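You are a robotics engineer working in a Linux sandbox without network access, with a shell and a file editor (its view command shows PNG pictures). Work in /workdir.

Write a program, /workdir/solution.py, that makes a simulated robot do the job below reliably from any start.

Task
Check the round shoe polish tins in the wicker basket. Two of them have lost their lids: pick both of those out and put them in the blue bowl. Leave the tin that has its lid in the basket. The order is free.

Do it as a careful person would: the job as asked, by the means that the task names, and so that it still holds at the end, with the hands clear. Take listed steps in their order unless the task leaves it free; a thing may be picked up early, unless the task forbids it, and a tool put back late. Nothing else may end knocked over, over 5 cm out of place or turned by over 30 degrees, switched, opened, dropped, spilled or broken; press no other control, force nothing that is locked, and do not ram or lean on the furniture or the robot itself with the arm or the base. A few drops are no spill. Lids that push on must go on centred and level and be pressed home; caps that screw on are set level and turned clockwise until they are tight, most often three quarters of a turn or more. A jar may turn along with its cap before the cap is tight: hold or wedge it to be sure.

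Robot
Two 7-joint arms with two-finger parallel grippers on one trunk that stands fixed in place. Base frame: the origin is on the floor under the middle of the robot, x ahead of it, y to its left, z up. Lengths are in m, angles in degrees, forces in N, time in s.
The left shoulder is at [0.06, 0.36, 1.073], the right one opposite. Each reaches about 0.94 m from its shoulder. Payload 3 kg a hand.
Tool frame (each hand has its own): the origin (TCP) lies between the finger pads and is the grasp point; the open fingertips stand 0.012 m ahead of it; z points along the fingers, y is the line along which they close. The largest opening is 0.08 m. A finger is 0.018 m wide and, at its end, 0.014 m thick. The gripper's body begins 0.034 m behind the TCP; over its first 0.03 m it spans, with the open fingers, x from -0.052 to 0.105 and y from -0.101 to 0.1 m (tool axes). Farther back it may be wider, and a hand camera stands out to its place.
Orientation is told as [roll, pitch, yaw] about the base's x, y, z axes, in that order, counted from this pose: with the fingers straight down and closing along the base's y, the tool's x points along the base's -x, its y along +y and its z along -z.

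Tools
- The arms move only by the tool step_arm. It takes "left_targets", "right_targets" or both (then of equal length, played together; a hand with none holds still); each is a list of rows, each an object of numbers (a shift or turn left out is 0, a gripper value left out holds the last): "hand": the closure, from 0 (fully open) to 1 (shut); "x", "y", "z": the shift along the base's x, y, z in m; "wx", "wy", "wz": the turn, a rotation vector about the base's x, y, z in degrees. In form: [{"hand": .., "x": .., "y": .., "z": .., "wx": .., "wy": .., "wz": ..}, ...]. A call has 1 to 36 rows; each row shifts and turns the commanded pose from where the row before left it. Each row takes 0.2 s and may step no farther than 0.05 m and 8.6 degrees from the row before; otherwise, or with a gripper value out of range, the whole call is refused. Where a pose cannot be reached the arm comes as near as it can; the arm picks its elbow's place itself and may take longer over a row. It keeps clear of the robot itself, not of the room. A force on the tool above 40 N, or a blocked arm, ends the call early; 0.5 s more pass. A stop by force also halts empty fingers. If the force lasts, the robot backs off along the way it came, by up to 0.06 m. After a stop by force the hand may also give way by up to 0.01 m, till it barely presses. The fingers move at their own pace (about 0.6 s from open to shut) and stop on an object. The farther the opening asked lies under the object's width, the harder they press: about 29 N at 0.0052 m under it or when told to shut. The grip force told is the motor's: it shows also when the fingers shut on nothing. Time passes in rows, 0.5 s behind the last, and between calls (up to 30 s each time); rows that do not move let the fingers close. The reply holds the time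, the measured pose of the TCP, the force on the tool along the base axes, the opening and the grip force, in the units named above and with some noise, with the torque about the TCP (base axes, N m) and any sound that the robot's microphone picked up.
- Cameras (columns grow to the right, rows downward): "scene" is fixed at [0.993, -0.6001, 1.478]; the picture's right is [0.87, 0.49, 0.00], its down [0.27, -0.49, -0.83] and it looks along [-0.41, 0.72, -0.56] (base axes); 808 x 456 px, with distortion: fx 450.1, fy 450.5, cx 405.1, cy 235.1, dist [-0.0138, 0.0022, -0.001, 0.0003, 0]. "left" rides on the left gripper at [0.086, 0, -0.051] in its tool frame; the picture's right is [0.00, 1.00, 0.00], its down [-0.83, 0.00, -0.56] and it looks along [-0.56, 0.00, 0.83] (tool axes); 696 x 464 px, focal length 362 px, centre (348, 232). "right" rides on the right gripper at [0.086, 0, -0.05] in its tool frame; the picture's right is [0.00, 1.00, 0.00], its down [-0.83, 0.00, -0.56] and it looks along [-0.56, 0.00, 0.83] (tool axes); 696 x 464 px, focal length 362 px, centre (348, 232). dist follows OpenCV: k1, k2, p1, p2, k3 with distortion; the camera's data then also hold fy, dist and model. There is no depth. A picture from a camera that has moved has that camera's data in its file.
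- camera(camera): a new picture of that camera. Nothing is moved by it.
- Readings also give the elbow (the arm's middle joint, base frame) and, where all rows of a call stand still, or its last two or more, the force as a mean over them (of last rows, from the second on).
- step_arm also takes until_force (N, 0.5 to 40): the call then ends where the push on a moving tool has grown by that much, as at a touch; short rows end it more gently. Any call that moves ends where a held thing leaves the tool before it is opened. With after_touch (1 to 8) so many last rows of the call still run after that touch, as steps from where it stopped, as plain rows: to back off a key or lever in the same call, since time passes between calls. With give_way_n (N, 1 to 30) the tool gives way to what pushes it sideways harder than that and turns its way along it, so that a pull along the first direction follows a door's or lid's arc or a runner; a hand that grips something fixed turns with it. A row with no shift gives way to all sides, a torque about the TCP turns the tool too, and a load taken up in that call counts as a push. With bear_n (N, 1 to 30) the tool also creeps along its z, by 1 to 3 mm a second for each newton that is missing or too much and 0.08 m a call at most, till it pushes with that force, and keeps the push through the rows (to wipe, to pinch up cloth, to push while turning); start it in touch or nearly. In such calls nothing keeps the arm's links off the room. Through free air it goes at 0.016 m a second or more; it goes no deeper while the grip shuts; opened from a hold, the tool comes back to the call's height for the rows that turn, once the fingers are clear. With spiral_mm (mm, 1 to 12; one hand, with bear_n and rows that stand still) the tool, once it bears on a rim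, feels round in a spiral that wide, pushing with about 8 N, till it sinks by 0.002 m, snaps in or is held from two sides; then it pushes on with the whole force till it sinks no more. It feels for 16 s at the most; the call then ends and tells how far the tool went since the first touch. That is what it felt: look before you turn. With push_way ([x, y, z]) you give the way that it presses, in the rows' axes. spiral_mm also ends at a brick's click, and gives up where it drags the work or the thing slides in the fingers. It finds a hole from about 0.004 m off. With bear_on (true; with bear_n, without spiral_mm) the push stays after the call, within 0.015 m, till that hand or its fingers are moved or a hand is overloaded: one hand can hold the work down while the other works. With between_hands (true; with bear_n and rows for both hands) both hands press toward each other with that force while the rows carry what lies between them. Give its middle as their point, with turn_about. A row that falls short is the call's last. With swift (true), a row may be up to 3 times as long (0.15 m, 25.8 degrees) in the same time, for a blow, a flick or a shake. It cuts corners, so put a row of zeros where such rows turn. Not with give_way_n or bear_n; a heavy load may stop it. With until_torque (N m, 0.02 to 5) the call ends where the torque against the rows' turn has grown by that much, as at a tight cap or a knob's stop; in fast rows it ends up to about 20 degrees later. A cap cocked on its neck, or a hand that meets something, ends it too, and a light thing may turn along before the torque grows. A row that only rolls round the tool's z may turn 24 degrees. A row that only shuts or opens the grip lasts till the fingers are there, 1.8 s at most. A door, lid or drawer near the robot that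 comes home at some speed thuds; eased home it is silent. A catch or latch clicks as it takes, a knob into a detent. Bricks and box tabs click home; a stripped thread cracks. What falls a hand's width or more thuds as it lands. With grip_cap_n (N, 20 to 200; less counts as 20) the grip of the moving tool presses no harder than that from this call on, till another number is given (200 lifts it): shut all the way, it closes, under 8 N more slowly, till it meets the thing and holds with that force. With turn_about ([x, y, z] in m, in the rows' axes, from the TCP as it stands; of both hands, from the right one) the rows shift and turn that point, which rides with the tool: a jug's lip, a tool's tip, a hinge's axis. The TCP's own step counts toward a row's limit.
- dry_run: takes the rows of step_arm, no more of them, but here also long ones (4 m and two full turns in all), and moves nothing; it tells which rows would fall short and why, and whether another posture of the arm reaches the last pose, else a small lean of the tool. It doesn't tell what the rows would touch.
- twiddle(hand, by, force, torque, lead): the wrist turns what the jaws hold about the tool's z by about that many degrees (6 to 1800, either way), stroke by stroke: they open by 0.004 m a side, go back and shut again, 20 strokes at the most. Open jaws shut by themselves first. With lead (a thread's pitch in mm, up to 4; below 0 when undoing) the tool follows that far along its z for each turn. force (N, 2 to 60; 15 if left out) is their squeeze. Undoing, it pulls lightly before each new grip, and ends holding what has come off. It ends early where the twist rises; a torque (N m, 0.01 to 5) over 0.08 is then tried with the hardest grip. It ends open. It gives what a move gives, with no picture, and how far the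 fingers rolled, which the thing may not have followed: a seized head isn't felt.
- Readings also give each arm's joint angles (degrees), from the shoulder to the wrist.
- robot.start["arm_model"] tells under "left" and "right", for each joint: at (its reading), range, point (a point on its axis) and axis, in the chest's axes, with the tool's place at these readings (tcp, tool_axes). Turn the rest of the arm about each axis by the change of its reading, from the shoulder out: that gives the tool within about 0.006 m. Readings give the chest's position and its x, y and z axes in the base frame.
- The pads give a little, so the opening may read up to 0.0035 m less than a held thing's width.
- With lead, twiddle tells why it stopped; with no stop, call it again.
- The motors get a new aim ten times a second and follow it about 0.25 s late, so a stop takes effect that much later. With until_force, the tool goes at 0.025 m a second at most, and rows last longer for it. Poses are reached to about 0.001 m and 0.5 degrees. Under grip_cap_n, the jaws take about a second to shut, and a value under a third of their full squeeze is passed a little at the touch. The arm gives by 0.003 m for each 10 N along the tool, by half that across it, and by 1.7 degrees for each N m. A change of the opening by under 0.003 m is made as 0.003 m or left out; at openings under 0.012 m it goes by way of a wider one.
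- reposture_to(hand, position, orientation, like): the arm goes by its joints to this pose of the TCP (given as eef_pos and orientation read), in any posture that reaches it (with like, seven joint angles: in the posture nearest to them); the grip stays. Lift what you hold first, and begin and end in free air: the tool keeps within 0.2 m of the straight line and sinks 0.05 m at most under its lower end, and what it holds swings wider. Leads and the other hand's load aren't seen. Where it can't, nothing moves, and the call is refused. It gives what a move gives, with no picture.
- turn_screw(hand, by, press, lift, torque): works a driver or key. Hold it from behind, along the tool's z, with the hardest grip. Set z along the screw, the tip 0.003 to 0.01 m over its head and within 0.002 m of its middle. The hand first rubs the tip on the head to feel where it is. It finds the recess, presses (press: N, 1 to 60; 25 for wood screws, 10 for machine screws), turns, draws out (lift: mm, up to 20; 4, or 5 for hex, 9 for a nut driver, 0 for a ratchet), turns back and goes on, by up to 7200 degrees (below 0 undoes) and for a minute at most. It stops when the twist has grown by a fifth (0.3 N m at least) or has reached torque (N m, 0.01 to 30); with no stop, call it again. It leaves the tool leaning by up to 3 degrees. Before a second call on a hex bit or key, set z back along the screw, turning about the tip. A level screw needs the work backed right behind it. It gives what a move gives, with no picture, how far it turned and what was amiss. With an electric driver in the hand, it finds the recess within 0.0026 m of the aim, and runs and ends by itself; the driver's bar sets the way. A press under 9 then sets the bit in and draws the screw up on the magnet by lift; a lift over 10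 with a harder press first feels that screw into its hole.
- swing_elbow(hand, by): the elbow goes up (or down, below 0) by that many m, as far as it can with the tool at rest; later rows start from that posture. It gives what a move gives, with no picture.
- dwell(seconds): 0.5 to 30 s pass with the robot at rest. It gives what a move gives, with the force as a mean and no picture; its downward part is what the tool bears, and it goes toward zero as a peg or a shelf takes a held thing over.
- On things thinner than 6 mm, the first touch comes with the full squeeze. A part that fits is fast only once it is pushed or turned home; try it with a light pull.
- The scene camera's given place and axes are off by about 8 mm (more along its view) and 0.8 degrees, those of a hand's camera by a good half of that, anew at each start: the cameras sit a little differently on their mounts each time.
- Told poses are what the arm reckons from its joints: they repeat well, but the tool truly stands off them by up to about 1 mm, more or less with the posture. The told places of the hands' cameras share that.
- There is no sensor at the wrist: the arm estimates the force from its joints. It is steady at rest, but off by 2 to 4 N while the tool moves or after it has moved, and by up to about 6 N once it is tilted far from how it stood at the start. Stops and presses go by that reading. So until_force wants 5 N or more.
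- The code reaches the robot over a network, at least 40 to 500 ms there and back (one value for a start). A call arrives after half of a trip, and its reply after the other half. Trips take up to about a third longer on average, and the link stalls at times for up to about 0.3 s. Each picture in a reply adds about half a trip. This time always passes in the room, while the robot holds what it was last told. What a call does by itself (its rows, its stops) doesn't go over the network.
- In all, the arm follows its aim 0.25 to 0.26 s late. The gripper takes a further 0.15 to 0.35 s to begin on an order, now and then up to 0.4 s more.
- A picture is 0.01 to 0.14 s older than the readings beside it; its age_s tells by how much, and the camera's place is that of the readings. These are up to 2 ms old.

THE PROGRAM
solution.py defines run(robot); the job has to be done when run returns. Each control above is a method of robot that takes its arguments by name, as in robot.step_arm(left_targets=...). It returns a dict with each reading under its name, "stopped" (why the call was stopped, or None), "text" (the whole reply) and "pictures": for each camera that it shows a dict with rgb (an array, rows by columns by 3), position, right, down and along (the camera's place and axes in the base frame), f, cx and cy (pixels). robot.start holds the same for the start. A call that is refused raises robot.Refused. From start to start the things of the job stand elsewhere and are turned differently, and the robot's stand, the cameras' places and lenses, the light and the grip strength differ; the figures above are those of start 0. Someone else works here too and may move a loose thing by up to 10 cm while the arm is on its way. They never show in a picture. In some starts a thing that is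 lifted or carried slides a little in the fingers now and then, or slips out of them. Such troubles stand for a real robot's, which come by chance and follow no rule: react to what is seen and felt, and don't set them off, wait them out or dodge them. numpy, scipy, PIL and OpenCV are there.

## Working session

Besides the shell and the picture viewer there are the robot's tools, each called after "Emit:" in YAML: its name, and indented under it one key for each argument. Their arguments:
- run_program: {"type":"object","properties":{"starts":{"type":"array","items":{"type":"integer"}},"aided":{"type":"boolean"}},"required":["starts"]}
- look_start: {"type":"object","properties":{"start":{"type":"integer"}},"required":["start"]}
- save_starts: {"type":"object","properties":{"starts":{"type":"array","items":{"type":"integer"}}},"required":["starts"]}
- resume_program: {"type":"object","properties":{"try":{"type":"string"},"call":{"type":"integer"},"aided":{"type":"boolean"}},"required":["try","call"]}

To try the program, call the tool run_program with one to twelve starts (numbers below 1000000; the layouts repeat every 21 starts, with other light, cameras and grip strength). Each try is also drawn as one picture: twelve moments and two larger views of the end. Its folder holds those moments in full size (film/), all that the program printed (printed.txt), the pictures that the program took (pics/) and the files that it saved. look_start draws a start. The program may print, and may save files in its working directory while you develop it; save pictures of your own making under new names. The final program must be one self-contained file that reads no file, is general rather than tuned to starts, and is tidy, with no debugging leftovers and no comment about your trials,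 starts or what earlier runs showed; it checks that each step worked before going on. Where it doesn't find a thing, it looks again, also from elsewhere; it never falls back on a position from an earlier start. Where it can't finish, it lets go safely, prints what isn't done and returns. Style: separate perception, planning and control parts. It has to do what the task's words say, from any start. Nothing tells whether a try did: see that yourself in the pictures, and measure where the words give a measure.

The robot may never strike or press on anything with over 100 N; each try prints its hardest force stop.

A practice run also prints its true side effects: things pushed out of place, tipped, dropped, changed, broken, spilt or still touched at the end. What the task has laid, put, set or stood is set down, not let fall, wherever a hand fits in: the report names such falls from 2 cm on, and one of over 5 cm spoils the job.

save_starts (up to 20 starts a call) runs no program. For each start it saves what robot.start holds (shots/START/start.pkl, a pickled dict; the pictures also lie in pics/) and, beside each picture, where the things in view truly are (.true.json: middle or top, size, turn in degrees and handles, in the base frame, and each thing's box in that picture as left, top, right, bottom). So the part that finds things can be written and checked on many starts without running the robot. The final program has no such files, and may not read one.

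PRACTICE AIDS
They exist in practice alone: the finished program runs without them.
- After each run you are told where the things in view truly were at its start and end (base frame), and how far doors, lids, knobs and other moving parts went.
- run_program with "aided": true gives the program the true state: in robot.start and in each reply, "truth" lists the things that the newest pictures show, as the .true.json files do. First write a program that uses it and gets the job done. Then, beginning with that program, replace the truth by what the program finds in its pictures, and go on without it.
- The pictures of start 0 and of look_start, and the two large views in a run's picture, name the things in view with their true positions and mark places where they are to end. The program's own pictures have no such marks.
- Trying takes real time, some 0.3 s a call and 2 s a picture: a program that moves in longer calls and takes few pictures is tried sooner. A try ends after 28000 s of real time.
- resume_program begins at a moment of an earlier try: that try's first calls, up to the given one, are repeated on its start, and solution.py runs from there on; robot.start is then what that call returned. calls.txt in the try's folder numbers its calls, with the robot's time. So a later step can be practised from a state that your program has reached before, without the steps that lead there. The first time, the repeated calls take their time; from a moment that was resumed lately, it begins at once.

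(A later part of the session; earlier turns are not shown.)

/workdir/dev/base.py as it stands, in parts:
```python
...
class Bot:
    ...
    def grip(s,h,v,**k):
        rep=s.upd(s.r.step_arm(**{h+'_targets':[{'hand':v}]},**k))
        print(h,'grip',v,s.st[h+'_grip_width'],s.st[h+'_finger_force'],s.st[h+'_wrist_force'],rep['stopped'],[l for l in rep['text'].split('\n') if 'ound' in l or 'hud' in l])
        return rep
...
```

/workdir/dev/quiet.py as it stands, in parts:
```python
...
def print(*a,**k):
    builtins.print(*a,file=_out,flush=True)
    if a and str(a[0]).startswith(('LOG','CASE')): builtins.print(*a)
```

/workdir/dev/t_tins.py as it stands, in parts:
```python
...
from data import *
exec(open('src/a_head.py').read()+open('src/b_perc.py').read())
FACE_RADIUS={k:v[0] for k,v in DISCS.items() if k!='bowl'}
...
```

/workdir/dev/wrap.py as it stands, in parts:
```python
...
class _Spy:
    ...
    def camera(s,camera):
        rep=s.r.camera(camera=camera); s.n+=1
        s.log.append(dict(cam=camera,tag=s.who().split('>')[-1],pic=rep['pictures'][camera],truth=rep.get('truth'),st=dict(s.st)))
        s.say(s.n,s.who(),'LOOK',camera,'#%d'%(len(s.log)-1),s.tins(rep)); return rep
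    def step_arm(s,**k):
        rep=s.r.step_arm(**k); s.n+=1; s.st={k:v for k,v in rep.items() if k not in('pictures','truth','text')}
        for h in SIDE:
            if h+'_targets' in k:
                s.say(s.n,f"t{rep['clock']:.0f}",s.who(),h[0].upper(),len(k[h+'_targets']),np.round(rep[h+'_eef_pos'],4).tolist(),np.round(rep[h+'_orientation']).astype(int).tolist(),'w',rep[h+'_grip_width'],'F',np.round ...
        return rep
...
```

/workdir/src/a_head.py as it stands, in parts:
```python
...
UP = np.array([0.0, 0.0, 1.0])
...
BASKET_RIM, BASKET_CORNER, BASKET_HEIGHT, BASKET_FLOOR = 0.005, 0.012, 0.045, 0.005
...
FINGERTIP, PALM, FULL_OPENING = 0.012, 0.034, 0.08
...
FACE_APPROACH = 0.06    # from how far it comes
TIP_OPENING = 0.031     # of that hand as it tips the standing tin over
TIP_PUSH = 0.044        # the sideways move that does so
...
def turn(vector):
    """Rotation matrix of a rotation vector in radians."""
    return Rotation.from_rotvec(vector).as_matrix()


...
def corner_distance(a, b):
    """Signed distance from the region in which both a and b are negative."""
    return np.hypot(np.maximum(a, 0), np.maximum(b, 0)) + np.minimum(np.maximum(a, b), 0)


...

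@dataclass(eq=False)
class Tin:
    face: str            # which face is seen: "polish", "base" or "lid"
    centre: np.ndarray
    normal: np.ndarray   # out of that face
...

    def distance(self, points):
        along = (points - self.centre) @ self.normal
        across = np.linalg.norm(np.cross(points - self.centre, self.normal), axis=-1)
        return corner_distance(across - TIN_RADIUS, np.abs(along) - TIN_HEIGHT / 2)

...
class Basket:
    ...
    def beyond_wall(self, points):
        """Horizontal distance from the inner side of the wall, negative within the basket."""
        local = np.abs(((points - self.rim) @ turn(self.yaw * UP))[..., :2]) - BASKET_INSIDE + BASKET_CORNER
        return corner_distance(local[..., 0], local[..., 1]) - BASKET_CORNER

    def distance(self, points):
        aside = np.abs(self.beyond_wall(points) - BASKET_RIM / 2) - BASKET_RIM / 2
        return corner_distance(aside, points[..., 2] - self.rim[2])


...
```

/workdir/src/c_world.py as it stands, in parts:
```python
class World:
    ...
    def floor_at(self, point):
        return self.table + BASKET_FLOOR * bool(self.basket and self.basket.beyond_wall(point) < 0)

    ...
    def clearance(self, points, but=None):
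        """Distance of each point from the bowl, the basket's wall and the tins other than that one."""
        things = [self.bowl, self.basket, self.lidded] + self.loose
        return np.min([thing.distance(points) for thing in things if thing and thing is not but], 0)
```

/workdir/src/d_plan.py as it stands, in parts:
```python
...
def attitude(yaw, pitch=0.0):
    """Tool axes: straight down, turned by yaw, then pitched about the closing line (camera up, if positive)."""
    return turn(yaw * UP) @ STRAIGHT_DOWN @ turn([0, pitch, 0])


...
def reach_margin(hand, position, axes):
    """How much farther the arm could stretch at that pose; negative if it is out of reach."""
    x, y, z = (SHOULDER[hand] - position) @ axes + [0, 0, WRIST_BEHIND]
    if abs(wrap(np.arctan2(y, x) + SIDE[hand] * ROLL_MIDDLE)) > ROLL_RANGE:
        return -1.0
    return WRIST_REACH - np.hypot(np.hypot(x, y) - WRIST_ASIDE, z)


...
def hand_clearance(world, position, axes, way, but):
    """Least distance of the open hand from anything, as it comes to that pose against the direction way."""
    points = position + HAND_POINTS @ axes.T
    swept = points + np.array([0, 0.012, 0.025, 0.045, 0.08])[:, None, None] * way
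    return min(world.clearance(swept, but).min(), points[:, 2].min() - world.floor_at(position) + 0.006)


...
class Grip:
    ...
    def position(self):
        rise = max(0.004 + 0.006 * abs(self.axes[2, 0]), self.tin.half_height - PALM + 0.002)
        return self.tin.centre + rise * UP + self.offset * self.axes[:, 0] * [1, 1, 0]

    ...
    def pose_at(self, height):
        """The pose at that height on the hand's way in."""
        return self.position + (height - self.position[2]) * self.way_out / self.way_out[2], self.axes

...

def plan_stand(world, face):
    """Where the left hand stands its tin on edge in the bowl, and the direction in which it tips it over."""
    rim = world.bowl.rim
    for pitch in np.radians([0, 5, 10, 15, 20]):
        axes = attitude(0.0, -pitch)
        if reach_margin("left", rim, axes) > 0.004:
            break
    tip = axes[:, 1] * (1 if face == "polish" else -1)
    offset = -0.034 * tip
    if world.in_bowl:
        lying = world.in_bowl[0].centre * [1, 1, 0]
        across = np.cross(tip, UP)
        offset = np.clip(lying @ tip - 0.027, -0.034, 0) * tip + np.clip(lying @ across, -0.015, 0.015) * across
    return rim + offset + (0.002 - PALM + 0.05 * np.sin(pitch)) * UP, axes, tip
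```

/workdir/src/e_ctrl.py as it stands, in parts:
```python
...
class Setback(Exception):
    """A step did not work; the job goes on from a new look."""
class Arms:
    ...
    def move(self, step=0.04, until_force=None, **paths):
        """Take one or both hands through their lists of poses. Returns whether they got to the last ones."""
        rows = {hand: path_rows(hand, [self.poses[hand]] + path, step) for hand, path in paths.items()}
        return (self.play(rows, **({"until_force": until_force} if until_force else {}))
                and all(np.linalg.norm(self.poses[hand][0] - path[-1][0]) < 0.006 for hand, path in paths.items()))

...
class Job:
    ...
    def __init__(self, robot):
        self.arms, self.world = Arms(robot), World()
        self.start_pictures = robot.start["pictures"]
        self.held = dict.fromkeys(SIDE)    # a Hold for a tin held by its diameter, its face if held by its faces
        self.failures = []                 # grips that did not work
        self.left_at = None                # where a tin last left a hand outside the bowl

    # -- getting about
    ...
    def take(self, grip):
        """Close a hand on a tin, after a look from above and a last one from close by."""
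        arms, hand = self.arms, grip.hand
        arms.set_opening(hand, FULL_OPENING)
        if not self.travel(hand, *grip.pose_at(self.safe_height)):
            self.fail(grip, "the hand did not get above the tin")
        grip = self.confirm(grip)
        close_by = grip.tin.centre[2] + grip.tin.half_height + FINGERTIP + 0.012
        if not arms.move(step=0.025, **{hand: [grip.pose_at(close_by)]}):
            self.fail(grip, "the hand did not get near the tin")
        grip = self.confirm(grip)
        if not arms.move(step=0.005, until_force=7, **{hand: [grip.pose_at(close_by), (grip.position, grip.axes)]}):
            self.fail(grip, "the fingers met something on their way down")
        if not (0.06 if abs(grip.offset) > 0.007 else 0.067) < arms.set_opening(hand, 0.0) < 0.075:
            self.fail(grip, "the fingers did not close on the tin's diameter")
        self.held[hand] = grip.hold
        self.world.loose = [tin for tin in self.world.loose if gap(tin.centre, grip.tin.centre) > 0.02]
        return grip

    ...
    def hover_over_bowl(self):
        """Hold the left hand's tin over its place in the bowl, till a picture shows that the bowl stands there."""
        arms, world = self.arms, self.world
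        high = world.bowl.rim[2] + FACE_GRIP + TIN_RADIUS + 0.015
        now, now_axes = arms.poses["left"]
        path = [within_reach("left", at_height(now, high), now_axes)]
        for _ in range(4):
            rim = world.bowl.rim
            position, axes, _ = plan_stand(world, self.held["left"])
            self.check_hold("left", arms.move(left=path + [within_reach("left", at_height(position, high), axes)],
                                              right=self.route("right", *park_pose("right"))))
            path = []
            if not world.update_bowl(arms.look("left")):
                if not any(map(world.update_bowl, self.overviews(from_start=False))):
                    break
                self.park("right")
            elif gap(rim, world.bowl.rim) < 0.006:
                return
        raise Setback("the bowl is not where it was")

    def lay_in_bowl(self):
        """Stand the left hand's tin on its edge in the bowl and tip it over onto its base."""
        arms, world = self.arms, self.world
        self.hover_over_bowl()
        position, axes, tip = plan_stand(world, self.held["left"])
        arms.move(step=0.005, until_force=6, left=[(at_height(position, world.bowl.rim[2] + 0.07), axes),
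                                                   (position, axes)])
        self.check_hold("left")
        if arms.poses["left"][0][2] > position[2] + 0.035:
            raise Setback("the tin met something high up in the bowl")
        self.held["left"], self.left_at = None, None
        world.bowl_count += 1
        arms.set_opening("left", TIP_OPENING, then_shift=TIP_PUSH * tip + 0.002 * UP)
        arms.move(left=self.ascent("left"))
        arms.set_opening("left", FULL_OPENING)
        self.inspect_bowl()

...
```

```bash
cd /workdir && cat > dev/ed.py <<'EOF'
def sub(path, a, b):
    path='/workdir/src/'+path
    s=open(path).read()
    assert s.count(a)==1,(path,a,s.count(a))
    open(path,'w').write(s.replace(a,b))
def cut(path,a,b,new):
    path='/workdir/src/'+path
    s=open(path).read(); i=s.index(a); j=s.index(b,i+1) if b else len(s)
    open(path,'w').write(s[:i]+new+s[j:])
EOF
python3 - <<'EOF'
import sys; sys.path.insert(0,'/workdir/dev')
from ed import *
cut('a_head.py','''    def distance(self, points):
        aside''','''

@dataclass(eq=False)
class Bowl''','''    def distance(self, points, outward=0.0):
        """Distance from the wall, taken as thicker by that much outward (inward, if negative)."""
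        aside = np.abs(self.beyond_wall(points) - (BASKET_RIM + outward) / 2) - (BASKET_RIM + abs(outward)) / 2
        return corner_distance(aside, points[..., 2] - self.rim[2])
''')
sub('d_plan.py','''    return min(world.clearance(swept, but).min(), points[:, 2].min() - world.floor_at(position) + 0.006)
''','''    far_side = -0.025 * np.sign(world.basket.beyond_wall(position))   # so that no finger straddles the wall
    return min(world.clearance(swept, but).min(), world.basket.distance(swept, far_side).min(),
               points[:, 2].min() - world.floor_at(position) + 0.006)
''')
cut('d_plan.py','def plan_stand',None,'''def plan_stand(world, face, attempt):
    """Where the left hand stands its tin on edge in the bowl, and the push that tips it over onto its base.

    On a tin that lies there, it stands well within that one's edge and leans the way it is to fall.
    """
    rim = world.bowl.rim
    for pitch in np.radians([0, 5, 10, 15, 20]):
        axes = attitude(0.0, -pitch)
        if reach_margin("left", rim, axes) > 0.004:
            break
    tip = axes[:, 1] * (1 if face == "polish" else -1)
    across = np.cross(UP, tip)
    along, aside, height = -STAND_RANGE, 0.0, 0.002 - PALM + 0.05 * np.sin(pitch)
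    if world.bowl_count:
        lying = world.in_bowl[0].centre if world.in_bowl else np.zeros(3)
        along, aside, height = lying @ tip - 0.02, np.clip(lying @ across, -0.015, 0.015), height + 0.013
        axes = turn(STAND_LEAN * across) @ axes
    along = np.clip(along + (0, 0.025, -0.02)[attempt % 3], -STAND_RANGE, 0.015)
    return rim + along * tip + aside * across + height * UP, axes, min(TIP_PUSH, STAND_RANGE - along) * tip


''')
sub('a_head.py','''TIP_OPENING = 0.031 ''','''STAND_RANGE = 0.034     # how far from the bowl's middle its fingers may go
STAND_LEAN = 0.14       # radians by which it leans a tin that it stands on another
TIP_OPENING = 0.031 ''')
sub('e_ctrl.py','''        if not arms.move(step=0.025, **{hand: [grip.pose_at(close_by)]}):
''','''        if not arms.move(step=0.01, until_force=7, **{hand: [grip.pose_at(close_by)]}):
''')
sub('e_ctrl.py','''            position, axes, _ = plan_stand(world, self.held["left"])
''','''            position, axes, _ = plan_stand(world, self.held["left"], self.blocked)
''')
sub('e_ctrl.py','''        position, axes, tip = plan_stand(world, self.held["left"])
''','''        position, axes, push = plan_stand(world, self.held["left"], self.blocked)
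''')
sub('e_ctrl.py','''        if arms.poses["left"][0][2] > position[2] + 0.035:
            raise Setback("the tin met something high up in the bowl")
        self.held["left"], self.left_at = None, None
''','''        if arms.poses["left"][0][2] > position[2] + 0.03:
            self.blocked += 1
            raise Setback("the tin met something high up in the bowl")
        self.held["left"], self.left_at, self.blocked = None, None, 0
''')
sub('e_ctrl.py','then_shift=TIP_PUSH * tip + 0.002 * UP','then_shift=push + 0.002 * UP')
sub('e_ctrl.py','''        self.left_at = None                # where a tin last left a hand outside the bowl
''','''        self.blocked = 0                   # how often the held tin's way down in the bowl was barred
        self.left_at = None                # where a tin last left a hand outside the bowl
''')
EOF
cat > dev/sumup.py <<'EOF'
import sys,glob,re,pickle,numpy as np
for d in sorted(glob.glob(f'runs/{sys.argv[1]}_start*')):
    L=pickle.load(open(d+'/log.pkl','rb')); T=[e['truth'] for e in L if e['truth'] and any(t['name']=='drip bowl' for t in e['truth'])][-1]
    b=[t for t in T if t['name']=='drip bowl'][0]['centre']
    out=open(d+'/dev_out.txt').read()
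    print(d,[(np.round((np.array(t['centre'])-[b[0],b[1],0.864])*1e3).astype(int).tolist(),t['tilt']) for t in T if t['name'].startswith('brown')],re.findall(r"-> \('(\w+)', '(\w+)', (-?\d+), (-?\d+), ([-\d.]+)",out))
EOF
./mk.sh; python3 dev/t_plan.py | cut -c1-200 | sed -n '1p;19p'; python3 dev/sumup.py 012
```

```text
built
0 [ 0.82 -0.15] [0.78 0.23] right offer rel[-15.  55.] yaw-45 pitch0 off0 cl7.9 cost1.3  | right offer rel[ 18. -20.] yaw15 pitch0 off6 cl8.0 cost1.8  | H 0.042 1.03 70.0 45.0 1.6
18 [ 0.83 -0.23] [0.8  0.13] right offer rel[-15.  55.] yaw-45 pitch0 off0 cl7.9 cost1.2  | right offer rel[ 18. -20.] yaw10 pitch0 off0 cl8.0 cost0.9  | H 0.022 1.03 80.0 45.0 1.8
runs/012_start0 [([-2, 26, 30], 15), ([-17, -5, 10], 0)] [('right', 'offer', '-45', '0', '0'), ('right', 'offer', '40', '0', '0.006'), ('right', 'offer', '45', '-12', '0')]
runs/012_start13 [([9, 19, 30], 0), ([9, 15, 10], 0)] [('right', 'offer', '-45', '0', '0'), ('right', 'offer', '40', '0', '0'), ('right', 'offer', '55', '-5', '0')]
runs/012_start14 [([-23, 5, 30], 0), ([-7, -8, 10], 0)] [('right', 'offer', '-45', '0', '0'), ('right', 'offer', '20', '0', '0'), ('right', 'offer', '60', '-20', '0.006')]
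runs/012_start15 [([-12, 4, 30], 0), ([-17, 0, 10], 0)] [('right', 'offer', '-45', '0', '0'), ('right', 'offer', '40', '0', '0'), ('right', 'offer', '0', '0', '0'), ('right', 'offer', '55', '0', '0')]
runs/012_start18 [([10, 13, 10], 0), ([12, 11, 30], 0)] [('right', 'offer', '-40', '0', '0'), ('right', 'offer', '10', '0', '0')]
runs/012_start9 [([-6, 16, 10], 0), ([-33, -7, 55], 84)] [('right', 'offer', '-45', '0', '0'), ('right', 'offer', '15', '0', '0')]
```

Emit:
run_program:
  starts: [9,15,11,16,17,19,1,2]
  aided: true

```text
start 9: the program ran to its end; ended at 139 s after 68 calls; force stops 0; side effects: none; picture: runs/014_start9/film.png
truly, at the start (base frame, m): brown shoe polish tin middle [0.715, -0.105, 0.875], turned -90.0 degrees; drip bowl middle [0.685, 0.358, 0.915], turned -53.0 degrees; brown shoe polish tin middle [0.748, -0.18, 0.875], turned -90.0 degrees; black shoe polish tin lid middle [0.692, -0.238, 0.883], turned -90.0 degrees; black shoe polish tin middle [0.692, -0.238, 0.875], turned -90.0 degrees; welcome basket middle [0.73, -0.16, 0.882], turned -90.0 degrees; tap aerator middle [0.905, 0.29, 0.872], turned -90.0 degrees; gold ring middle [0.905, 0.34, 0.868], turned -90.0 degrees
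truly, at the end (base frame, m): brown shoe polish tin middle [0.679, 0.371, 0.894], turned -56.0 degrees; drip bowl middle [0.684, 0.359, 0.915], turned -54.0 degrees; medicine cabinet left code dial middle [0.475, -0.791, 1.24], turned to 0.0 degrees (shut 0.0, open 120.0); black shoe polish tin lid middle [0.692, -0.238, 0.883], turned -90.0 degrees; black shoe polish tin middle [0.692, -0.238, 0.875], turned -90.0 degrees; medicine cabinet door middle [0.401, -0.803, 1.385], turned to 0.0 degrees (shut 0.0, open 95.0)
truly, parts that move: medicine cabinet left code dial turns from 0 (shut) to 120 (open) degrees: 0 at the start, 0 to 0 on the way, 0 at the end; medicine cabinet door turns from 0 (shut) to 95 (open) degrees: 0 at the start, 0 to 0 on the way, 0 at the end; UV steriliser start button slides from 0 (shut) to 2 (open) mm: -0 at the start, -0 to -0 on the way, -0 at the end; battery charger switch turns from -7 (shut) to 7 (open) degrees: -7 at the start, -7 to -7 on the way, -7 at the end; ultrasonic cleaner timer turns from 0 (shut) to 120 (open) degrees: 0 at the start, 0 to 0 on the way, 0 at the end
Trying again: the tin is not where it was.
Done: both lidless tins are in the bowl.

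start 15: the program ran to its end; ended at 132 s after 62 calls; force stops 0; side effects: none; picture: runs/014_start15/film.png
truly, at the start (base frame, m): brown shoe polish tin middle [0.715, -0.045, 0.875], turned -90.0 degrees; drip bowl middle [0.723, 0.263, 0.915], turned 70.0 degrees; brown shoe polish tin middle [0.748, -0.12, 0.875], turned -90.0 degrees
truly, at the end (base frame, m): drip bowl middle [0.723, 0.265, 0.915], turned 70.0 degrees; brown shoe polish tin middle [0.73, 0.28, 0.894], turned -10.0 degrees; medicine cabinet door middle [0.451, -0.703, 1.385], turned to 0.0 degrees (shut 0.0, open 95.0); black shoe polish tin lid middle [0.692, -0.178, 0.883], turned -90.0 degrees; black shoe polish tin middle [0.692, -0.178, 0.875], turned -90.0 degrees
truly, parts that move: medicine cabinet door turns from 0 (shut) to 95 (open) degrees: 0 at the start, 0 to 0 on the way, 0 at the end; ultrasonic cleaner start button slides from 0 (shut) to 2 (open) mm: -0 at the start, -0 to -0 on the way, -0 at the end; battery charger switch turns from -7 (shut) to 7 (open) degrees: -7 at the start, -7 to -7 on the way, -7 at the end
Done: both lidless tins are in the bowl.

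start 11: the program ran to its end; ended at 122 s after 61 calls; force stops 0; side effects: none; picture: runs/014_start11/film.png
truly, at the start (base frame, m): brown shoe polish tin middle [0.77, -0.095, 0.875], turned -90.0 degrees; drip bowl middle [0.774, 0.241, 0.915], turned 103.0 degrees; brown shoe polish tin middle [0.803, -0.17, 0.875], turned -90.0 degrees
truly, at the end (base frame, m): brown shoe polish tin middle [0.774, 0.255, 0.874], turned 55.0 degrees; drip bowl middle [0.774, 0.241, 0.915], turned 103.0 degrees; brown shoe polish tin middle [0.771, 0.254, 0.894], turned -15.0 degrees; medicine cabinet middle code dial middle [0.497, -0.741, 1.24], turned to 0.0 degrees (shut 0.0, open 240.0); medicine cabinet right code dial middle [0.419, -0.741, 1.24], turned to 0.0 degrees (shut 0.0, open 60.0); medicine cabinet left code dial middle [0.575, -0.741, 1.24], turned to 0.0 degrees (shut 0.0, open 120.0); medicine cabinet door middle [0.501, -0.753, 1.385], turned to 0.0 degrees (shut 0.0, open 95.0); black shoe polish tin lid middle [0.747, -0.228, 0.883], turned -90.0 degrees
truly, parts that move: medicine cabinet middle code dial turns from 0 (shut) to 240 (open) degrees: 0 at the start, 0 to 0 on the way, 0 at the end; medicine cabinet right code dial turns from 0 (shut) to 60 (open) degrees: 0 at the start, 0 to 0 on the way, 0 at the end; medicine cabinet left code dial turns from 0 (shut) to 120 (open) degrees: 0 at the start, 0 to 0 on the way, 0 at the end; medicine cabinet door turns from 0 (shut) to 95 (open) degrees: 0 at the start, 0 to 0 on the way, 0 at the end; battery charger switch turns from -7 (shut) to 7 (open) degrees: -7 at the start, -7 to -7 on the way, -7 at the end
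Done: both lidless tins are in the bowl.

start 16: the program ran to its end; ended at 220 s after 106 calls; force stops 0; side effects: none; picture: runs/014_start16/film.png
truly, at the start (base frame, m): brown shoe polish tin middle [0.767, -0.095, 0.875], turned -90.0 degrees; drip bowl middle [0.687, 0.306, 0.915], turned -25.0 degrees; brown shoe polish tin middle [0.8, -0.17, 0.875], turned -90.0 degrees; black shoe polish tin lid middle [0.744, -0.228, 0.883], turned -90.0 degrees; black shoe polish tin middle [0.744, -0.228, 0.875], turned -90.0 degrees
truly, at the end (base frame, m): drip bowl middle [0.687, 0.306, 0.915], turned -25.0 degrees; brown shoe polish tin middle [0.67, 0.3, 0.894], turned -8.0 degrees; black shoe polish tin lid middle [0.744, -0.228, 0.883], turned -90.0 degrees
truly, parts that move: UV steriliser start button slides from 0 (shut) to 2 (open) mm: -0 at the start, -0 to -0 on the way, -0 at the end; battery charger switch turns from -7 (shut) to 7 (open) degrees: -7 at the start, -7 to -7 on the way, -7 at the end; battery tester spring contact slides from 0 (shut) to 2 (open) mm: -0 at the start, -0 to -0 on the way, -0 at the end; ultrasonic cleaner start button slides from 0 (shut) to 2 (open) mm: -0 at the start, -0 to -0 on the way, -0 at the end; ultrasonic cleaner timer turns from 0 (shut) to 120 (open) degrees: 0 at the start, 0 to 0 on the way, 0 at the end; battery charger spring contact slides from 0 (shut) to 2 (open) mm: -0 at the start, -0 to -0 on the way, -0 at the end
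Trying again: the tin slipped out of the right hand.
Trying again: the tin slipped out of the right hand.
Trying again: the tin slipped out of the right hand.
Trying again: the tin slipped out of the right hand.
Done: both lidless tins are in the bowl.

start 17: the program ran to its end; ended at 157 s after 84 calls; force stops 0; side effects: none; picture: runs/014_start17/film.png
truly, at the start (base frame, m): brown shoe polish tin middle [0.675, -0.145, 0.875], turned -90.0 degrees; drip bowl middle [0.689, 0.235, 0.915], turned -31.0 degrees; brown shoe polish tin middle [0.708, -0.22, 0.875], turned -90.0 degrees; black shoe polish tin lid middle [0.652, -0.278, 0.883], turned -90.0 degrees; black shoe polish tin middle [0.652, -0.278, 0.875], turned -90.0 degrees; welcome basket middle [0.69, -0.2, 0.882], turned -90.0 degrees
truly, at the end (base frame, m): brown shoe polish tin middle [0.696, 0.239, 0.894], turned -10.0 degrees; drip bowl middle [0.689, 0.235, 0.915], turned -31.0 degrees; brown shoe polish tin middle [0.696, 0.242, 0.874], turned -59.0 degrees; black shoe polish tin lid middle [0.652, -0.278, 0.883], turned -90.0 degrees; black shoe polish tin middle [0.652, -0.278, 0.875], turned -90.0 degrees; welcome basket middle [0.69, -0.2, 0.882], turned -90.0 degrees
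truly, parts that move: battery tester spring contact slides from 0 (shut) to 2 (open) mm: -0 at the start, -0 to -0 on the way, -0 at the end; battery charger switch turns from -7 (shut) to 7 (open) degrees: -7 at the start, -7 to -7 on the way, -7 at the end; battery charger spring contact slides from 0 (shut) to 2 (open) mm: -0 at the start, -0 to -0 on the way, -0 at the end; ultrasonic cleaner start button slides from 0 (shut) to 2 (open) mm: -0 at the start, -0 to -0 on the way, -0 at the end; ultrasonic cleaner timer turns from 0 (shut) to 120 (open) degrees: 0 at the start, 0 to 0 on the way, 0 at the end; UV steriliser start button slides from 0 (shut) to 2 (open) mm: -0 at the start, -0 to -0 on the way, -0 at the end
Trying again: the tin is not where it was.
Trying again: there is no room for the fingers.
Done: both lidless tins are in the bowl.

start 19: the program ran to its end; ended at 142 s after 67 calls; force stops 0; side effects: none; picture: runs/014_start19/film.png
truly, at the start (base frame, m): brown shoe polish tin middle [0.637, -0.045, 0.875], turned -90.0 degrees; drip bowl middle [0.68, 0.152, 0.915], turned 171.0 degrees; brown shoe polish tin middle [0.67, -0.12, 0.875], turned -90.0 degrees; make-up brush middle [0.819, 0.17, 0.872], turned -2.0 degrees; toothbrush middle [0.862, 0.17, 0.873], turned -90.0 degrees; tap aerator middle [0.827, 0.35, 0.872], turned -90.0 degrees; cleaning tray middle [0.867, 0.25, 0.867], turned -90.0 degrees; black shoe polish tin lid middle [0.614, -0.178, 0.883], turned -90.0 degrees; shower rose middle [0.892, 0.295, 0.872], turned -90.0 degrees; black shoe polish tin middle [0.614, -0.178, 0.875], turned -90.0 degrees; gold ring middle [0.827, 0.4, 0.868], turned -90.0 degrees; comb middle [0.912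, 0.165, 0.867], turned -90.0 degrees
truly, at the end (base frame, m): brown shoe polish tin middle [0.66, 0.149, 0.894], turned -56.0 degrees; drip bowl middle [0.68, 0.152, 0.915], turned 171.0 degrees; brown shoe polish tin middle [0.663, 0.143, 0.874], turned -7.0 degrees; black shoe polish tin lid middle [0.614, -0.178, 0.883], turned -90.0 degrees; black shoe polish tin middle [0.614, -0.178, 0.875], turned -90.0 degrees
truly, parts that move: battery tester spring contact slides from 0 (shut) to 2 (open) mm: -0 at the start, -0 to -0 on the way, -0 at the end
Trying again: the tin is not where it was.
Done: both lidless tins are in the bowl.

start 1: the program ran to its end; ended at 243 s after 139 calls; force stops 0; side effects: none; picture: runs/014_start1/film.png
truly, at the start (base frame, m): brown shoe polish tin middle [0.732, -0.145, 0.875], turned -90.0 degrees; drip bowl middle [0.71, 0.133, 0.915], turned 79.0 degrees; brown shoe polish tin middle [0.765, -0.22, 0.875], turned -90.0 degrees; black shoe polish tin lid middle [0.709, -0.278, 0.883], turned -90.0 degrees; black shoe polish tin middle [0.709, -0.278, 0.875], turned -90.0 degrees; welcome basket middle [0.747, -0.2, 0.882], turned -90.0 degrees
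truly, at the end (base frame, m): brown shoe polish tin middle [0.709, 0.125, 0.874], turned 56.0 degrees; drip bowl middle [0.71, 0.133, 0.915], turned 79.0 degrees; brown shoe polish tin middle [0.707, 0.13, 0.894], turned -101.0 degrees; black shoe polish tin lid middle [0.709, -0.278, 0.883], turned -90.0 degrees; black shoe polish tin middle [0.709, -0.278, 0.875], turned -90.0 degrees
truly, parts that move: battery tester spring contact slides from 0 (shut) to 2 (open) mm: -0 at the start, -0 to -0 on the way, -0 at the end; battery charger switch turns from -7 (shut) to 7 (open) degrees: -7 at the start, -7 to -7 on the way, -7 at the end; UV steriliser start button slides from 0 (shut) to 2 (open) mm: -0 at the start, -0 to -0 on the way, -0 at the end
Trying again: the tin slipped out of the right hand.
Trying again: the tin slipped out of the right hand.
Trying again: the tin slipped out of the right hand.
Trying again: the tin is not where it was.
Trying again: the tin is not where it was.
Trying again: the tin slipped out of the right hand.
Trying again: the tin slipped out of the right hand.
Trying again: the tin slipped out of the right hand.
Done: both lidless tins are in the bowl.

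start 2: the program ran to its end; ended at 128 s after 61 calls; force stops 0; side effects: none; picture: runs/014_start2/film.png
truly, at the start (base frame, m): brown shoe polish tin middle [0.688, -0.045, 0.875], turned -90.0 degrees; drip bowl middle [0.703, 0.18, 0.915], turned -90.0 degrees; brown shoe polish tin middle [0.721, -0.12, 0.875], turned -90.0 degrees; black shoe polish tin lid middle [0.665, -0.178, 0.883], turned -90.0 degrees; black shoe polish tin middle [0.665, -0.178, 0.875], turned -90.0 degrees; welcome basket middle [0.703, -0.1, 0.882], turned -90.0 degrees
truly, at the end (base frame, m): brown shoe polish tin middle [0.696, 0.17, 0.874], turned 57.0 degrees; drip bowl middle [0.703, 0.18, 0.915], turned -90.0 degrees; brown shoe polish tin middle [0.691, 0.168, 0.894], turned -14.0 degrees; black shoe polish tin lid middle [0.665, -0.178, 0.883], turned -90.0 degrees; black shoe polish tin middle [0.665, -0.178, 0.875], turned -90.0 degrees
truly, parts that move: battery tester spring contact slides from 0 (shut) to 2 (open) mm: -0 at the start, -0 to -0 on the way, -0 at the end
Done: both lidless tins are in the bowl.
```

```bash
cd /workdir && python3 dev/sumup.py 014; cat > dev/brief.sh <<'EOF'
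grep -v -E "travel|park|take R 1 .* w 0.08|hover_over_bowl R|inspect" runs/$1/dev_out.txt | sed -E 's/np.float64//; s/find_next_grip>look_at/f/; s/lay_in_bowl>hover_over_bowl/hover/; s/, /,/g' | cut -c1-${2:-200}
EOF
bash dev/brief.sh 014_start16 | grep -E "PLAN|offer|w 0.07|w 0.06|confirm|check|LOOK" | head -60
```

```text
runs/014_start1 [([-1, -8, 10], 0), ([-3, -3, 30], 0)] [('right', 'offer', '-45', '0', '0'), ('right', 'offer', '-50', '0', '0'), ('right', 'offer', '10', '0', '0'), ('right', 'offer', '10', '0', '0'), ('right', 'offer', '50', '0', '0'), ('right', 'offer', '50', '0', '0'), ('right', 'offer', '50', '0', '0'), ('right', 'offer', '50', '0', '0'), ('right', 'offer', '50', '0', '0'), ('right', 'offer', '55', '0', '0')]
runs/014_start11 [([0, 14, 10], 0), ([-3, 13, 30], 0)] [('right', 'offer', '-45', '0', '0'), ('right', 'offer', '15', '0', '0')]
runs/014_start15 [([9, 18, 10], 0), ([7, 15, 30], 0)] [('right', 'offer', '-45', '0', '0'), ('right', 'offer', '20', '0', '0')]
runs/014_start16 [([-16, -6, 10], 0), ([-17, -6, 30], 0)] [('right', 'offer', '-45', '0', '0'), ('right', 'offer', '-45', '0', '0'), ('right', 'offer', '-45', '0', '0'), ('right', 'offer', '15', '0', '0'), ('right', 'offer', '15', '0', '0'), ('right', 'offer', '15', '0', '0')]
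runs/014_start17 [([7, 4, 30], 0), ([7, 7, 10], 0)] [('right', 'offer', '-45', '0', '0'), ('right', 'offer', '20', '0', '0'), ('right', 'offer', '45', '0', '0'), ('right', 'drag', '40', '0', '0.021'), ('right', 'offer', '20', '0', '0')]
runs/014_start19 [([-20, -3, 30], 0), ([-17, -9, 10], 0)] [('right', 'offer', '-45', '0', '0'), ('right', 'offer', '35', '0', '0'), ('right', 'offer', '60', '0', '0.006')]
runs/014_start2 [([-7, -10, 10], 0), ([-12, -12, 30], 0)] [('right', 'offer', '-45', '0', '0'), ('right', 'offer', '20', '0', '0')]
runs/014_start9 [([-5, 12, 30], 0), ([-7, 11, 10], 0)] [('right', 'offer', '-45', '0', '0'), ('right', 'offer', '40', '0', '0'), ('right', 'offer', '50', '0', '0')]
3 survey>look_at LOOK left #0 [0.767,-0.095,0.875]/0 [0.687,0.306,0.915]/0 [0.8,-0.17,0.875]/0
6 survey>look_at LOOK right #1 [0.767,-0.095,0.875]/0 [0.687,0.306,0.915]/0 [0.8,-0.17,0.875]/0
8 f LOOK right #2 [0.767,-0.095,0.875]/0 [0.687,0.306,0.915]/0 [0.8,-0.17,0.875]/0
   PLAN [('polish',[0.8,-0.171,0.875],0,False),('polish',[0.767,-0.095,0.874],0,False)] bowl [0.6854 0.3046 0.9701] [] -> ('right','offer',-45,0,0,(1.4),None)
10 take>confirm LOOK right #3 [0.767,-0.095,0.875]/0 [0.687,0.306,0.915]/0 [0.8,-0.17,0.875]/0
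11 t26 take R 10 [0.7676,-0.0948,0.9081] [0,0,-45] w 0.0799 F [-2,0,1] 
12 take>confirm LOOK right #4 [0.767,-0.095,0.875]/0 [0.687,0.306,0.915]/0 [0.8,-0.17,0.875]/0
13 t28 take R 7 [0.7678,-0.0952,0.8798] [0,0,-45] w 0.0799 F [0,1,0] 
14 t31 take R 1 [0.7677,-0.0952,0.88] [0,0,-45] w 0.0711 F [-1,1,0] 
15 t32 offer R 27 [0.7674,-0.0959,0.9983] [0,0,-45] w 0.036 F [0,-1,-1] stopped in row 4 (right hand): the held thing left the tool; the comma
16 t33 offer>check_hold R 1 [0.7671,-0.0956,0.998] [0,0,-45] w 0.0 F [0,0,0] 
17 t35 recover>free_hands R 1 [0.7671,-0.0956,0.9979] [0,0,-45] w 0.0799 F [0,0,0] 
19 f LOOK right #5 [0.767,-0.095,0.875]/0 [0.687,0.306,0.915]/0 [0.8,-0.17,0.875]/0
   PLAN [('polish',[0.767,-0.095,0.875],0,False),('polish',[0.799,-0.171,0.875],0,False)] bowl [0.6854 0.3046 0.9701] [] -> ('right','offer',-45,0,0,(1.6),None)
21 take>confirm LOOK right #6 [0.767,-0.095,0.875]/0 [0.687,0.306,0.915]/0 [0.8,-0.17,0.875]/0
22 t48 take R 10 [0.7668,-0.0954,0.9093] [0,0,-45] w 0.0799 F [0,0,0] 
23 take>confirm LOOK right #7 [0.767,-0.095,0.875]/0 [0.687,0.306,0.915]/0 [0.8,-0.17,0.875]/0
24 t51 take R 7 [0.7672,-0.0943,0.8795] [0,0,-45] w 0.0799 F [0,0,0] 
25 t52 take R 1 [0.7672,-0.0943,0.8798] [0,0,-45] w 0.0711 F [0,0,0] 
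26 t54 offer R 27 [0.767,-0.094,1.0034] [0,0,-44] w 0.0 F [0,0,1] stopped in row 5 (right hand): the held thing left the tool; the comma
27 t56 offer>check_hold R 1 [0.767,-0.0937,1.0033] [0,0,-44] w 0.0 F [0,0,1] 
28 t57 recover>free_hands R 1 [0.767,-0.0937,1.0033] [0,0,-44] w 0.0796 F [0,0,1] 
30 f LOOK right #8 [0.767,-0.095,0.875]/0 [0.687,0.306,0.915]/0 [0.8,-0.17,0.875]/0
   PLAN [('polish',[0.799,-0.171,0.875],0,False),('polish',[0.767,-0.095,0.875],0,False)] bowl [0.6854 0.3046 0.9701] [] -> ('right','offer',-45,0,0,(1.5),None)
32 take>confirm LOOK right #9 [0.767,-0.095,0.875]/0 [0.687,0.306,0.915]/0 [0.8,-0.17,0.875]/0
33 t70 take R 10 [0.7664,-0.0962,0.909] [0,0,-45] w 0.0796 F [0,1,0] 
34 take>confirm LOOK right #10 [0.767,-0.095,0.875]/0 [0.687,0.306,0.915]/0 [0.8,-0.17,0.875]/0
35 t73 take R 7 [0.768,-0.095,0.8801] [0,0,-45] w 0.0796 F [0,0,2] 
36 t75 take R 1 [0.768,-0.095,0.8802] [0,0,-45] w 0.0711 F [0,0,2] 
37 t81 offer R 27 [0.6704,0.2866,1.0288] [0,-45,70] w 0.0704 F [1,0,0] 
38 hand_over LOOK right #11 [0.671,0.29,1.023]/45 [0.687,0.306,0.915]/0 [0.8,-0.17,0.875]/0
43 t91 hand_over>release R 1 [0.6699,0.2868,1.0286] [0,-45,70] w 0.0799 F [0,0,-1] 
44 t93 hand_over R 2 [0.6551,0.2476,1.07] [0,-45,70] w 0.0799 F [0,2,0] 
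46 hover LOOK left #12 [0.686,0.271,1.015]/92 [0.687,0.306,0.915]/0 [0.8,-0.17,0.875]/0
50 t109 lay_in_bowl L 1 [0.6864,0.3159,1.0052] [0,0,0] w 0.0799 F [0,1,0] 
55 f LOOK right #14 [0.671,0.3,0.874]/0 [0.687,0.306,0.915]/0 [0.8,-0.17,0.875]/0
   PLAN [('polish',[0.8,-0.17,0.875],0,False)] bowl [0.6853 0.3048 0.9701] [([-0.016,-0.007,-0.097],0)] -> ('right','offer',15,0,0,(0.8),None)
57 take>confirm LOOK right #15 [0.671,0.3,0.874]/0 [0.687,0.306,0.915]/0 [0.8,-0.17,0.875]/0
58 t125 take R 10 [0.8002,-0.1699,0.9097] [0,0,15] w 0.0799 F [0,-1,1] 
59 take>confirm LOOK right #16 [0.671,0.3,0.874]/0 [0.687,0.306,0.915]/0 [0.8,-0.17,0.875]/0
60 t128 take R 7 [0.8007,-0.17,0.8795] [0,0,15] w 0.0799 F [-1,1,1] 
61 t130 take R 1 [0.8007,-0.1703,0.8797] [0,0,15] w 0.0704 F [-1,1,1] 
62 t132 offer R 20 [0.7898,-0.132,1.007] [0,0,30] w 0.0 F [0,1,0] stopped in row 6 (right hand): the held thing left the tool; the comma heard: thud
63 t133 offer>check_hold R 1 [0.7898,-0.132,1.007] [0,0,30] w 0.0 F [0,1,0] 
64 t135 recover>free_hands R 1 [0.7898,-0.132,1.007] [0,0,30] w 0.0799 F [0,1,0] 
66 f LOOK right #17 [0.671,0.3,0.874]/0 [0.687,0.306,0.915]/0 [0.795,-0.162,0.875]/0
   PLAN [('polish',[0.795,-0.163,0.875],0,False)] bowl [0.6853 0.3048 0.9701] [([-0.016,-0.007,-0.097],0)] -> ('right','offer',15,0,0,(0.8),None)
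68 take>confirm LOOK right #18 [0.671,0.3,0.874]/0 [0.687,0.306,0.915]/0 [0.795,-0.162,0.875]/0
69 t145 take R 10 [0.795,-0.1621,0.9086] [0,0,15] w 0.0799 F [0,0,1] 
70 take>confirm LOOK right #19 [0.671,0.3,0.874]/0 [0.687,0.306,0.915]/0 [0.795,-0.162,0.875]/0
71 t148 take R 7 [0.7948,-0.1612,0.88] [0,0,15] w 0.0799 F [0,0,0] 
72 t150 take R 1 [0.7947,-0.1612,0.88] [0,0,15] w 0.07 F [0,0,0] 
73 t152 offer R 19 [0.7945,-0.1616,0.9981] [0,0,15] w 0.0 F [0,0,1] stopped in row 4 (right hand): the held thing left the tool; the comma
74 t153 offer>check_hold R 1 [0.7945,-0.1613,0.9983] [0,0,15] w 0.0 F [0,0,2] 
75 t154 recover>free_hands R 1 [0.7945,-0.1613,0.9982] [0,0,15] w 0.0796 F [0,0,2] 
77 f LOOK right #20 [0.671,0.3,0.874]/0 [0.687,0.306,0.915]/0 [0.795,-0.164,0.875]/0
   PLAN [('polish',[0.794,-0.164,0.875],0,False)] bowl [0.6853 0.3048 0.9701] [([-0.016,-0.007,-0.097],0)] -> ('right','offer',15,0,0,(0.8),None)
79 take>confirm LOOK right #21 [0.671,0.3,0.874]/0 [0.687,0.306,0.915]/0 [0.795,-0.164,0.875]/0
80 t164 take R 10 [0.7947,-0.1636,0.9093] [0,0,15] w 0.0796 F [-1,0,1] 
81 take>confirm LOOK right #22 [0.671,0.3,0.874]/0 [0.687,0.306,0.915]/0 [0.795,-0.164,0.875]/0
```

```bash
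cd /workdir && bash dev/brief.sh 014_start1 230 | grep -E "PLAN|offer|take R 1|check|f LOOK|drag|set_down|hand_over" | head -70
```

```text
8 f LOOK right #2 [0.732,-0.145,0.875]/0 [0.71,0.133,0.915]/0 [0.765,-0.22,0.875]/0
   PLAN [('polish',[0.765,-0.22,0.875],0,False),('polish',[0.732,-0.144,0.875],0,False)] bowl [0.7107 0.1329 0.9712] [] -> ('right','offer',-45,0,0,(1.3),None)
11 t22 take R 10 [0.7327,-0.1447,0.9084] [0,0,-45] w 0.0799 F [-2,0,2] 
14 t26 take R 1 [0.7332,-0.1459,0.88] [0,0,-45] w 0.0711 F [-1,2,0] 
15 t28 offer R 27 [0.7308,-0.1191,1.0087] [0,0,-26] w 0.0177 F [-3,3,0] stopped in row 7 (right hand): the held thing left the tool; the comma heard: thud
16 t28 offer>check_hold R 1 [0.7308,-0.1191,1.0087] [0,0,-26] w 0.0 F [-2,2,0] 
19 f LOOK right #5 [0.733,-0.14,0.875]/0 [0.71,0.133,0.915]/0 [0.765,-0.22,0.875]/0
   PLAN [('polish',[0.734,-0.14,0.875],0,False),('polish',[0.767,-0.221,0.873],0,False)] bowl [0.7107 0.1329 0.9712] [] -> ('right','offer',-50,0,0,(1.5),None)
22 t40 take R 10 [0.7339,-0.1406,0.9093] [0,0,-50] w 0.0796 F [-2,0,0] 
25 t44 take R 1 [0.7342,-0.1402,0.8794] [0,0,-50] w 0.07 F [-3,2,0] 
26 t51 offer R 28 [0.7114,0.13,1.0307] [-1,-45,90] w 0.07 F [-3,2,-1] 
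27 hand_over LOOK right #8 [0.711,0.134,1.027]/45 [0.71,0.133,0.915]/0 [0.765,-0.22,0.875]/0
28 t52 hand_over L 1 [0.4795,0.3987,1.2038] [0,0,0] w 0.0388 F [-1,0,1] 
29 t55 hand_over L 10 [0.7112,0.1757,1.072] [-45,0,0] w 0.0388 F [0,0,2] 
30 t57 hand_over L 6 [0.7102,0.1554,1.0519] [-45,0,0] w 0.0388 F [0,1,2] 
31 t58 hand_over L 1 [0.7111,0.1566,1.0517] [-45,0,0] w 0.0194 F [0,2,2] 
32 t59 hand_over>release R 1 [0.7108,0.13,1.0297] [0,-45,90] w 0.0799 F [-2,0,-1] 
33 t60 hand_over R 2 [0.7098,0.0878,1.0715] [0,-45,90] w 0.0799 F [-2,0,-2] 
44 f LOOK right #11 [0.709,0.125,0.874]/0 [0.71,0.133,0.915]/0 [0.765,-0.22,0.875]/0
   PLAN [('polish',[0.765,-0.22,0.876],0,False)] bowl [0.7107 0.1333 0.9712] [([0.0,-0.008,-0.1],0)] -> ('right','offer',10,0,0,(0.8),None)
47 t88 take R 10 [0.7659,-0.2202,0.9087] [0,0,10] w 0.0799 F [-2,0,1] 
50 t92 take R 1 [0.766,-0.2204,0.88] [0,0,10] w 0.07 F [-2,-1,2] 
51 t93 offer R 21 [0.7628,-0.2028,1.007] [0,0,16] w 0.0541 F [1,1,-1] stopped in row 5 (right hand): the held thing left the tool; the comma
52 t94 offer>check_hold R 1 [0.7628,-0.2027,1.007] [0,0,16] w 0.0 F [1,1,0] 
55 f LOOK right #14 [0.709,0.125,0.874]/0 [0.71,0.133,0.915]/0 [0.764,-0.217,0.875]/0
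   PLAN [('polish',[0.764,-0.217,0.875],0,False)] bowl [0.7107 0.1333 0.9712] [([0.0,-0.008,-0.1],0)] -> ('right','offer',10,0,0,(1.0),None)
58 t104 take R 10 [0.7646,-0.2163,0.9081] [0,0,10] w 0.0796 F [-1,-1,0] 
61 t108 take R 1 [0.7641,-0.2178,0.8793] [0,0,10] w 0.07 F [-2,-1,-1] 
62 t111 offer R 21 [0.7412,-0.0639,1.0169] [0,0,62] w 0.0204 F [0,1,-1] stopped in row 12 (right hand): the held thing left the tool; the comm heard: thud
63 t112 offer>check_hold R 1 [0.7412,-0.064,1.0169] [0,0,62] w 0.0 F [0,0,0] 
66 f LOOK right #17 [0.709,0.125,0.874]/0 [0.71,0.133,0.915]/0 [0.75,-0.141,0.875]/180
   PLAN [('base',[0.75,-0.141,0.874],0,False)] bowl [0.7107 0.1333 0.9712] [([0.0,-0.008,-0.1],0)] -> ('right','offer',50,0,0,(1.3),None)
69 t123 take R 10 [0.749,-0.1424,0.9091] [0,0,50] w 0.0799 F [-3,0,-1] 
72 f LOOK right #20 [0.709,0.125,0.874]/0 [0.71,0.133,0.915]/0 [0.75,-0.141,0.875]/180
   PLAN [('base',[0.751,-0.141,0.873],0,False)] bowl [0.7107 0.1333 0.9712] [([0.0,-0.008,-0.1],0)] -> ('right','offer',50,0,0,(1.3),None)
75 t134 take R 10 [0.7496,-0.1417,0.9097] [0,0,50] w 0.0799 F [-2,1,-1] 
78 f LOOK right #23 [0.709,0.125,0.874]/0 [0.71,0.133,0.915]/0 [0.75,-0.141,0.875]/180
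   PLAN [('base',[0.751,-0.141,0.873],0,False)] bowl [0.7107 0.1333 0.9712] [([0.0,-0.008,-0.1],0)] -> ('right','offer',50,0,0,(1.4),None)
81 t145 take R 10 [0.7496,-0.1409,0.9083] [0,0,50] w 0.0799 F [-2,-1,-1] 
84 t149 take R 1 [0.7506,-0.1418,0.8782] [0,0,50] w 0.0707 F [-1,0,2] 
85 t151 offer R 16 [0.7476,-0.1179,1.0087] [0,0,55] w 0.0 F [-2,-1,0] stopped in row 5 (right hand): the held thing left the tool; the comma
86 t152 offer>check_hold R 1 [0.7473,-0.1175,1.0087] [0,0,55] w 0.0 F [-2,-1,0] 
89 f LOOK right #26 [0.709,0.125,0.874]/0 [0.71,0.133,0.915]/0 [0.75,-0.141,0.875]/180
   PLAN [('base',[0.75,-0.14,0.874],0,False)] bowl [0.7107 0.1333 0.9712] [([0.0,-0.008,-0.1],0)] -> ('right','offer',50,0,0,(1.2),None)
92 t163 take R 10 [0.7501,-0.1406,0.9084] [0,0,50] w 0.0799 F [-2,2,-1] 
95 t168 take R 1 [0.751,-0.1413,0.8793] [0,0,50] w 0.0704 F [-1,1,-1] 
96 t169 offer R 16 [0.7505,-0.1412,1.0002] [0,0,50] w 0.0204 F [0,1,0] stopped in row 4 (right hand): the held thing left the tool; the comma
97 t170 offer>check_hold R 1 [0.7504,-0.1412,1.0004] [0,0,50] w 0.0 F [1,1,0] 
100 f LOOK right #29 [0.709,0.125,0.874]/0 [0.71,0.133,0.915]/0 [0.751,-0.144,0.875]/180
   PLAN [('base',[0.75,-0.143,0.875],0,False)] bowl [0.7107 0.1333 0.9712] [([0.0,-0.008,-0.1],0)] -> ('right','offer',50,0,0,(1.2),None)
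103 t182 take R 10 [0.7492,-0.1442,0.9076] [0,0,50] w 0.0796 F [-3,-1,0] 
106 t186 take R 1 [0.7511,-0.1438,0.8797] [0,0,50] w 0.07 F [0,1,1] 
107 t187 offer R 16 [0.7508,-0.1403,1.0053] [0,0,51] w 0.0207 F [-2,0,-1] stopped in row 5 (right hand): the held thing left the tool; the comma
108 t188 offer>check_hold R 1 [0.7509,-0.1404,1.0051] [0,0,51] w 0.0 F [-2,0,0] 
111 f LOOK right #32 [0.709,0.125,0.874]/0 [0.71,0.133,0.915]/0 [0.741,-0.139,0.875]/180
   PLAN [('base',[0.741,-0.139,0.875],0,False)] bowl [0.7107 0.1333 0.9712] [([0.0,-0.008,-0.1],0)] -> ('right','offer',55,0,0,(1.1),None)
114 t200 take R 10 [0.7412,-0.139,0.9085] [0,0,55] w 0.0799 F [-2,0,0] 
117 t204 take R 1 [0.7415,-0.1394,0.8795] [0,0,55] w 0.0704 F [0,1,-1] 
118 t208 offer R 15 [0.711,0.1297,1.0317] [0,-45,90] w 0.07 F [0,0,-2] 
119 hand_over LOOK right #35 [0.709,0.125,0.874]/0 [0.71,0.133,0.915]/0 [0.711,0.133,1.028]/135
120 t210 hand_over L 1 [0.4799,0.3987,1.2039] [0,0,0] w 0.0377 F [-1,1,1] 
121 t212 hand_over L 10 [0.7116,0.1755,1.072] [-44,0,0] w 0.0377 F [0,0,1] 
122 t214 hand_over L 6 [0.7107,0.1559,1.0529] [-45,0,0] w 0.0377 F [-1,0,0] 
123 t216 hand_over L 1 [0.7108,0.1566,1.0526] [-45,0,0] w 0.0194 F [0,2,0] 
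124 t216 hand_over>release R 1 [0.7106,0.1309,1.0308] [0,-45,90] w 0.0799 F [0,0,-1] 
125 t218 hand_over R 2 [0.7108,0.0877,1.0727] [0,-45,90] w 0.0799 F [-2,1,-2] 
136 f LOOK right #38 [0.709,0.125,0.874]/0 [0.71,0.133,0.915]/0 [0.707,0.13,0.894]/0
   PLAN [] bowl [0.7106 0.1335 0.9712] [([-0.002,-0.003,-0.079],0)] -> None
138 f LOOK right #39 [0.709,0.125,0.874]/0 [0.71,0.133,0.915]/0 [0.707,0.13,0.894]/0
   PLAN [] bowl [0.7106 0.1335 0.9712] [([-0.002,-0.003,-0.079],0)] -> None
```

```bash
cd /workdir && cat > solution.py <<'EOF'
import numpy as np
def run(robot):
    s=robot.start; print(s['right_finger_force'],s['right_grip_width'])
    for k in range(4):
        r=robot.step_arm(right_targets=[{'z':0.004}]*8)
        print(r['clock'],r['right_eef_pos'],r['right_grip_width'],r['right_finger_force'],r['right_wrist_force'],r['stopped'])
        if r['stopped']: return
        rep=robot.camera(camera='right'); print([(t['centre'],t['tilt']) for t in rep['truth'] if t['name'].startswith('brown')])
    for k in range(3):
        r=robot.step_arm(right_targets=[{'y':0.01}]*8)
        print(r['clock'],r['right_eef_pos'],r['right_grip_width'],r['right_finger_force'],r['right_wrist_force'],r['stopped'])
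        if r['stopped']: return
EOF
```

```text
(no output)
```

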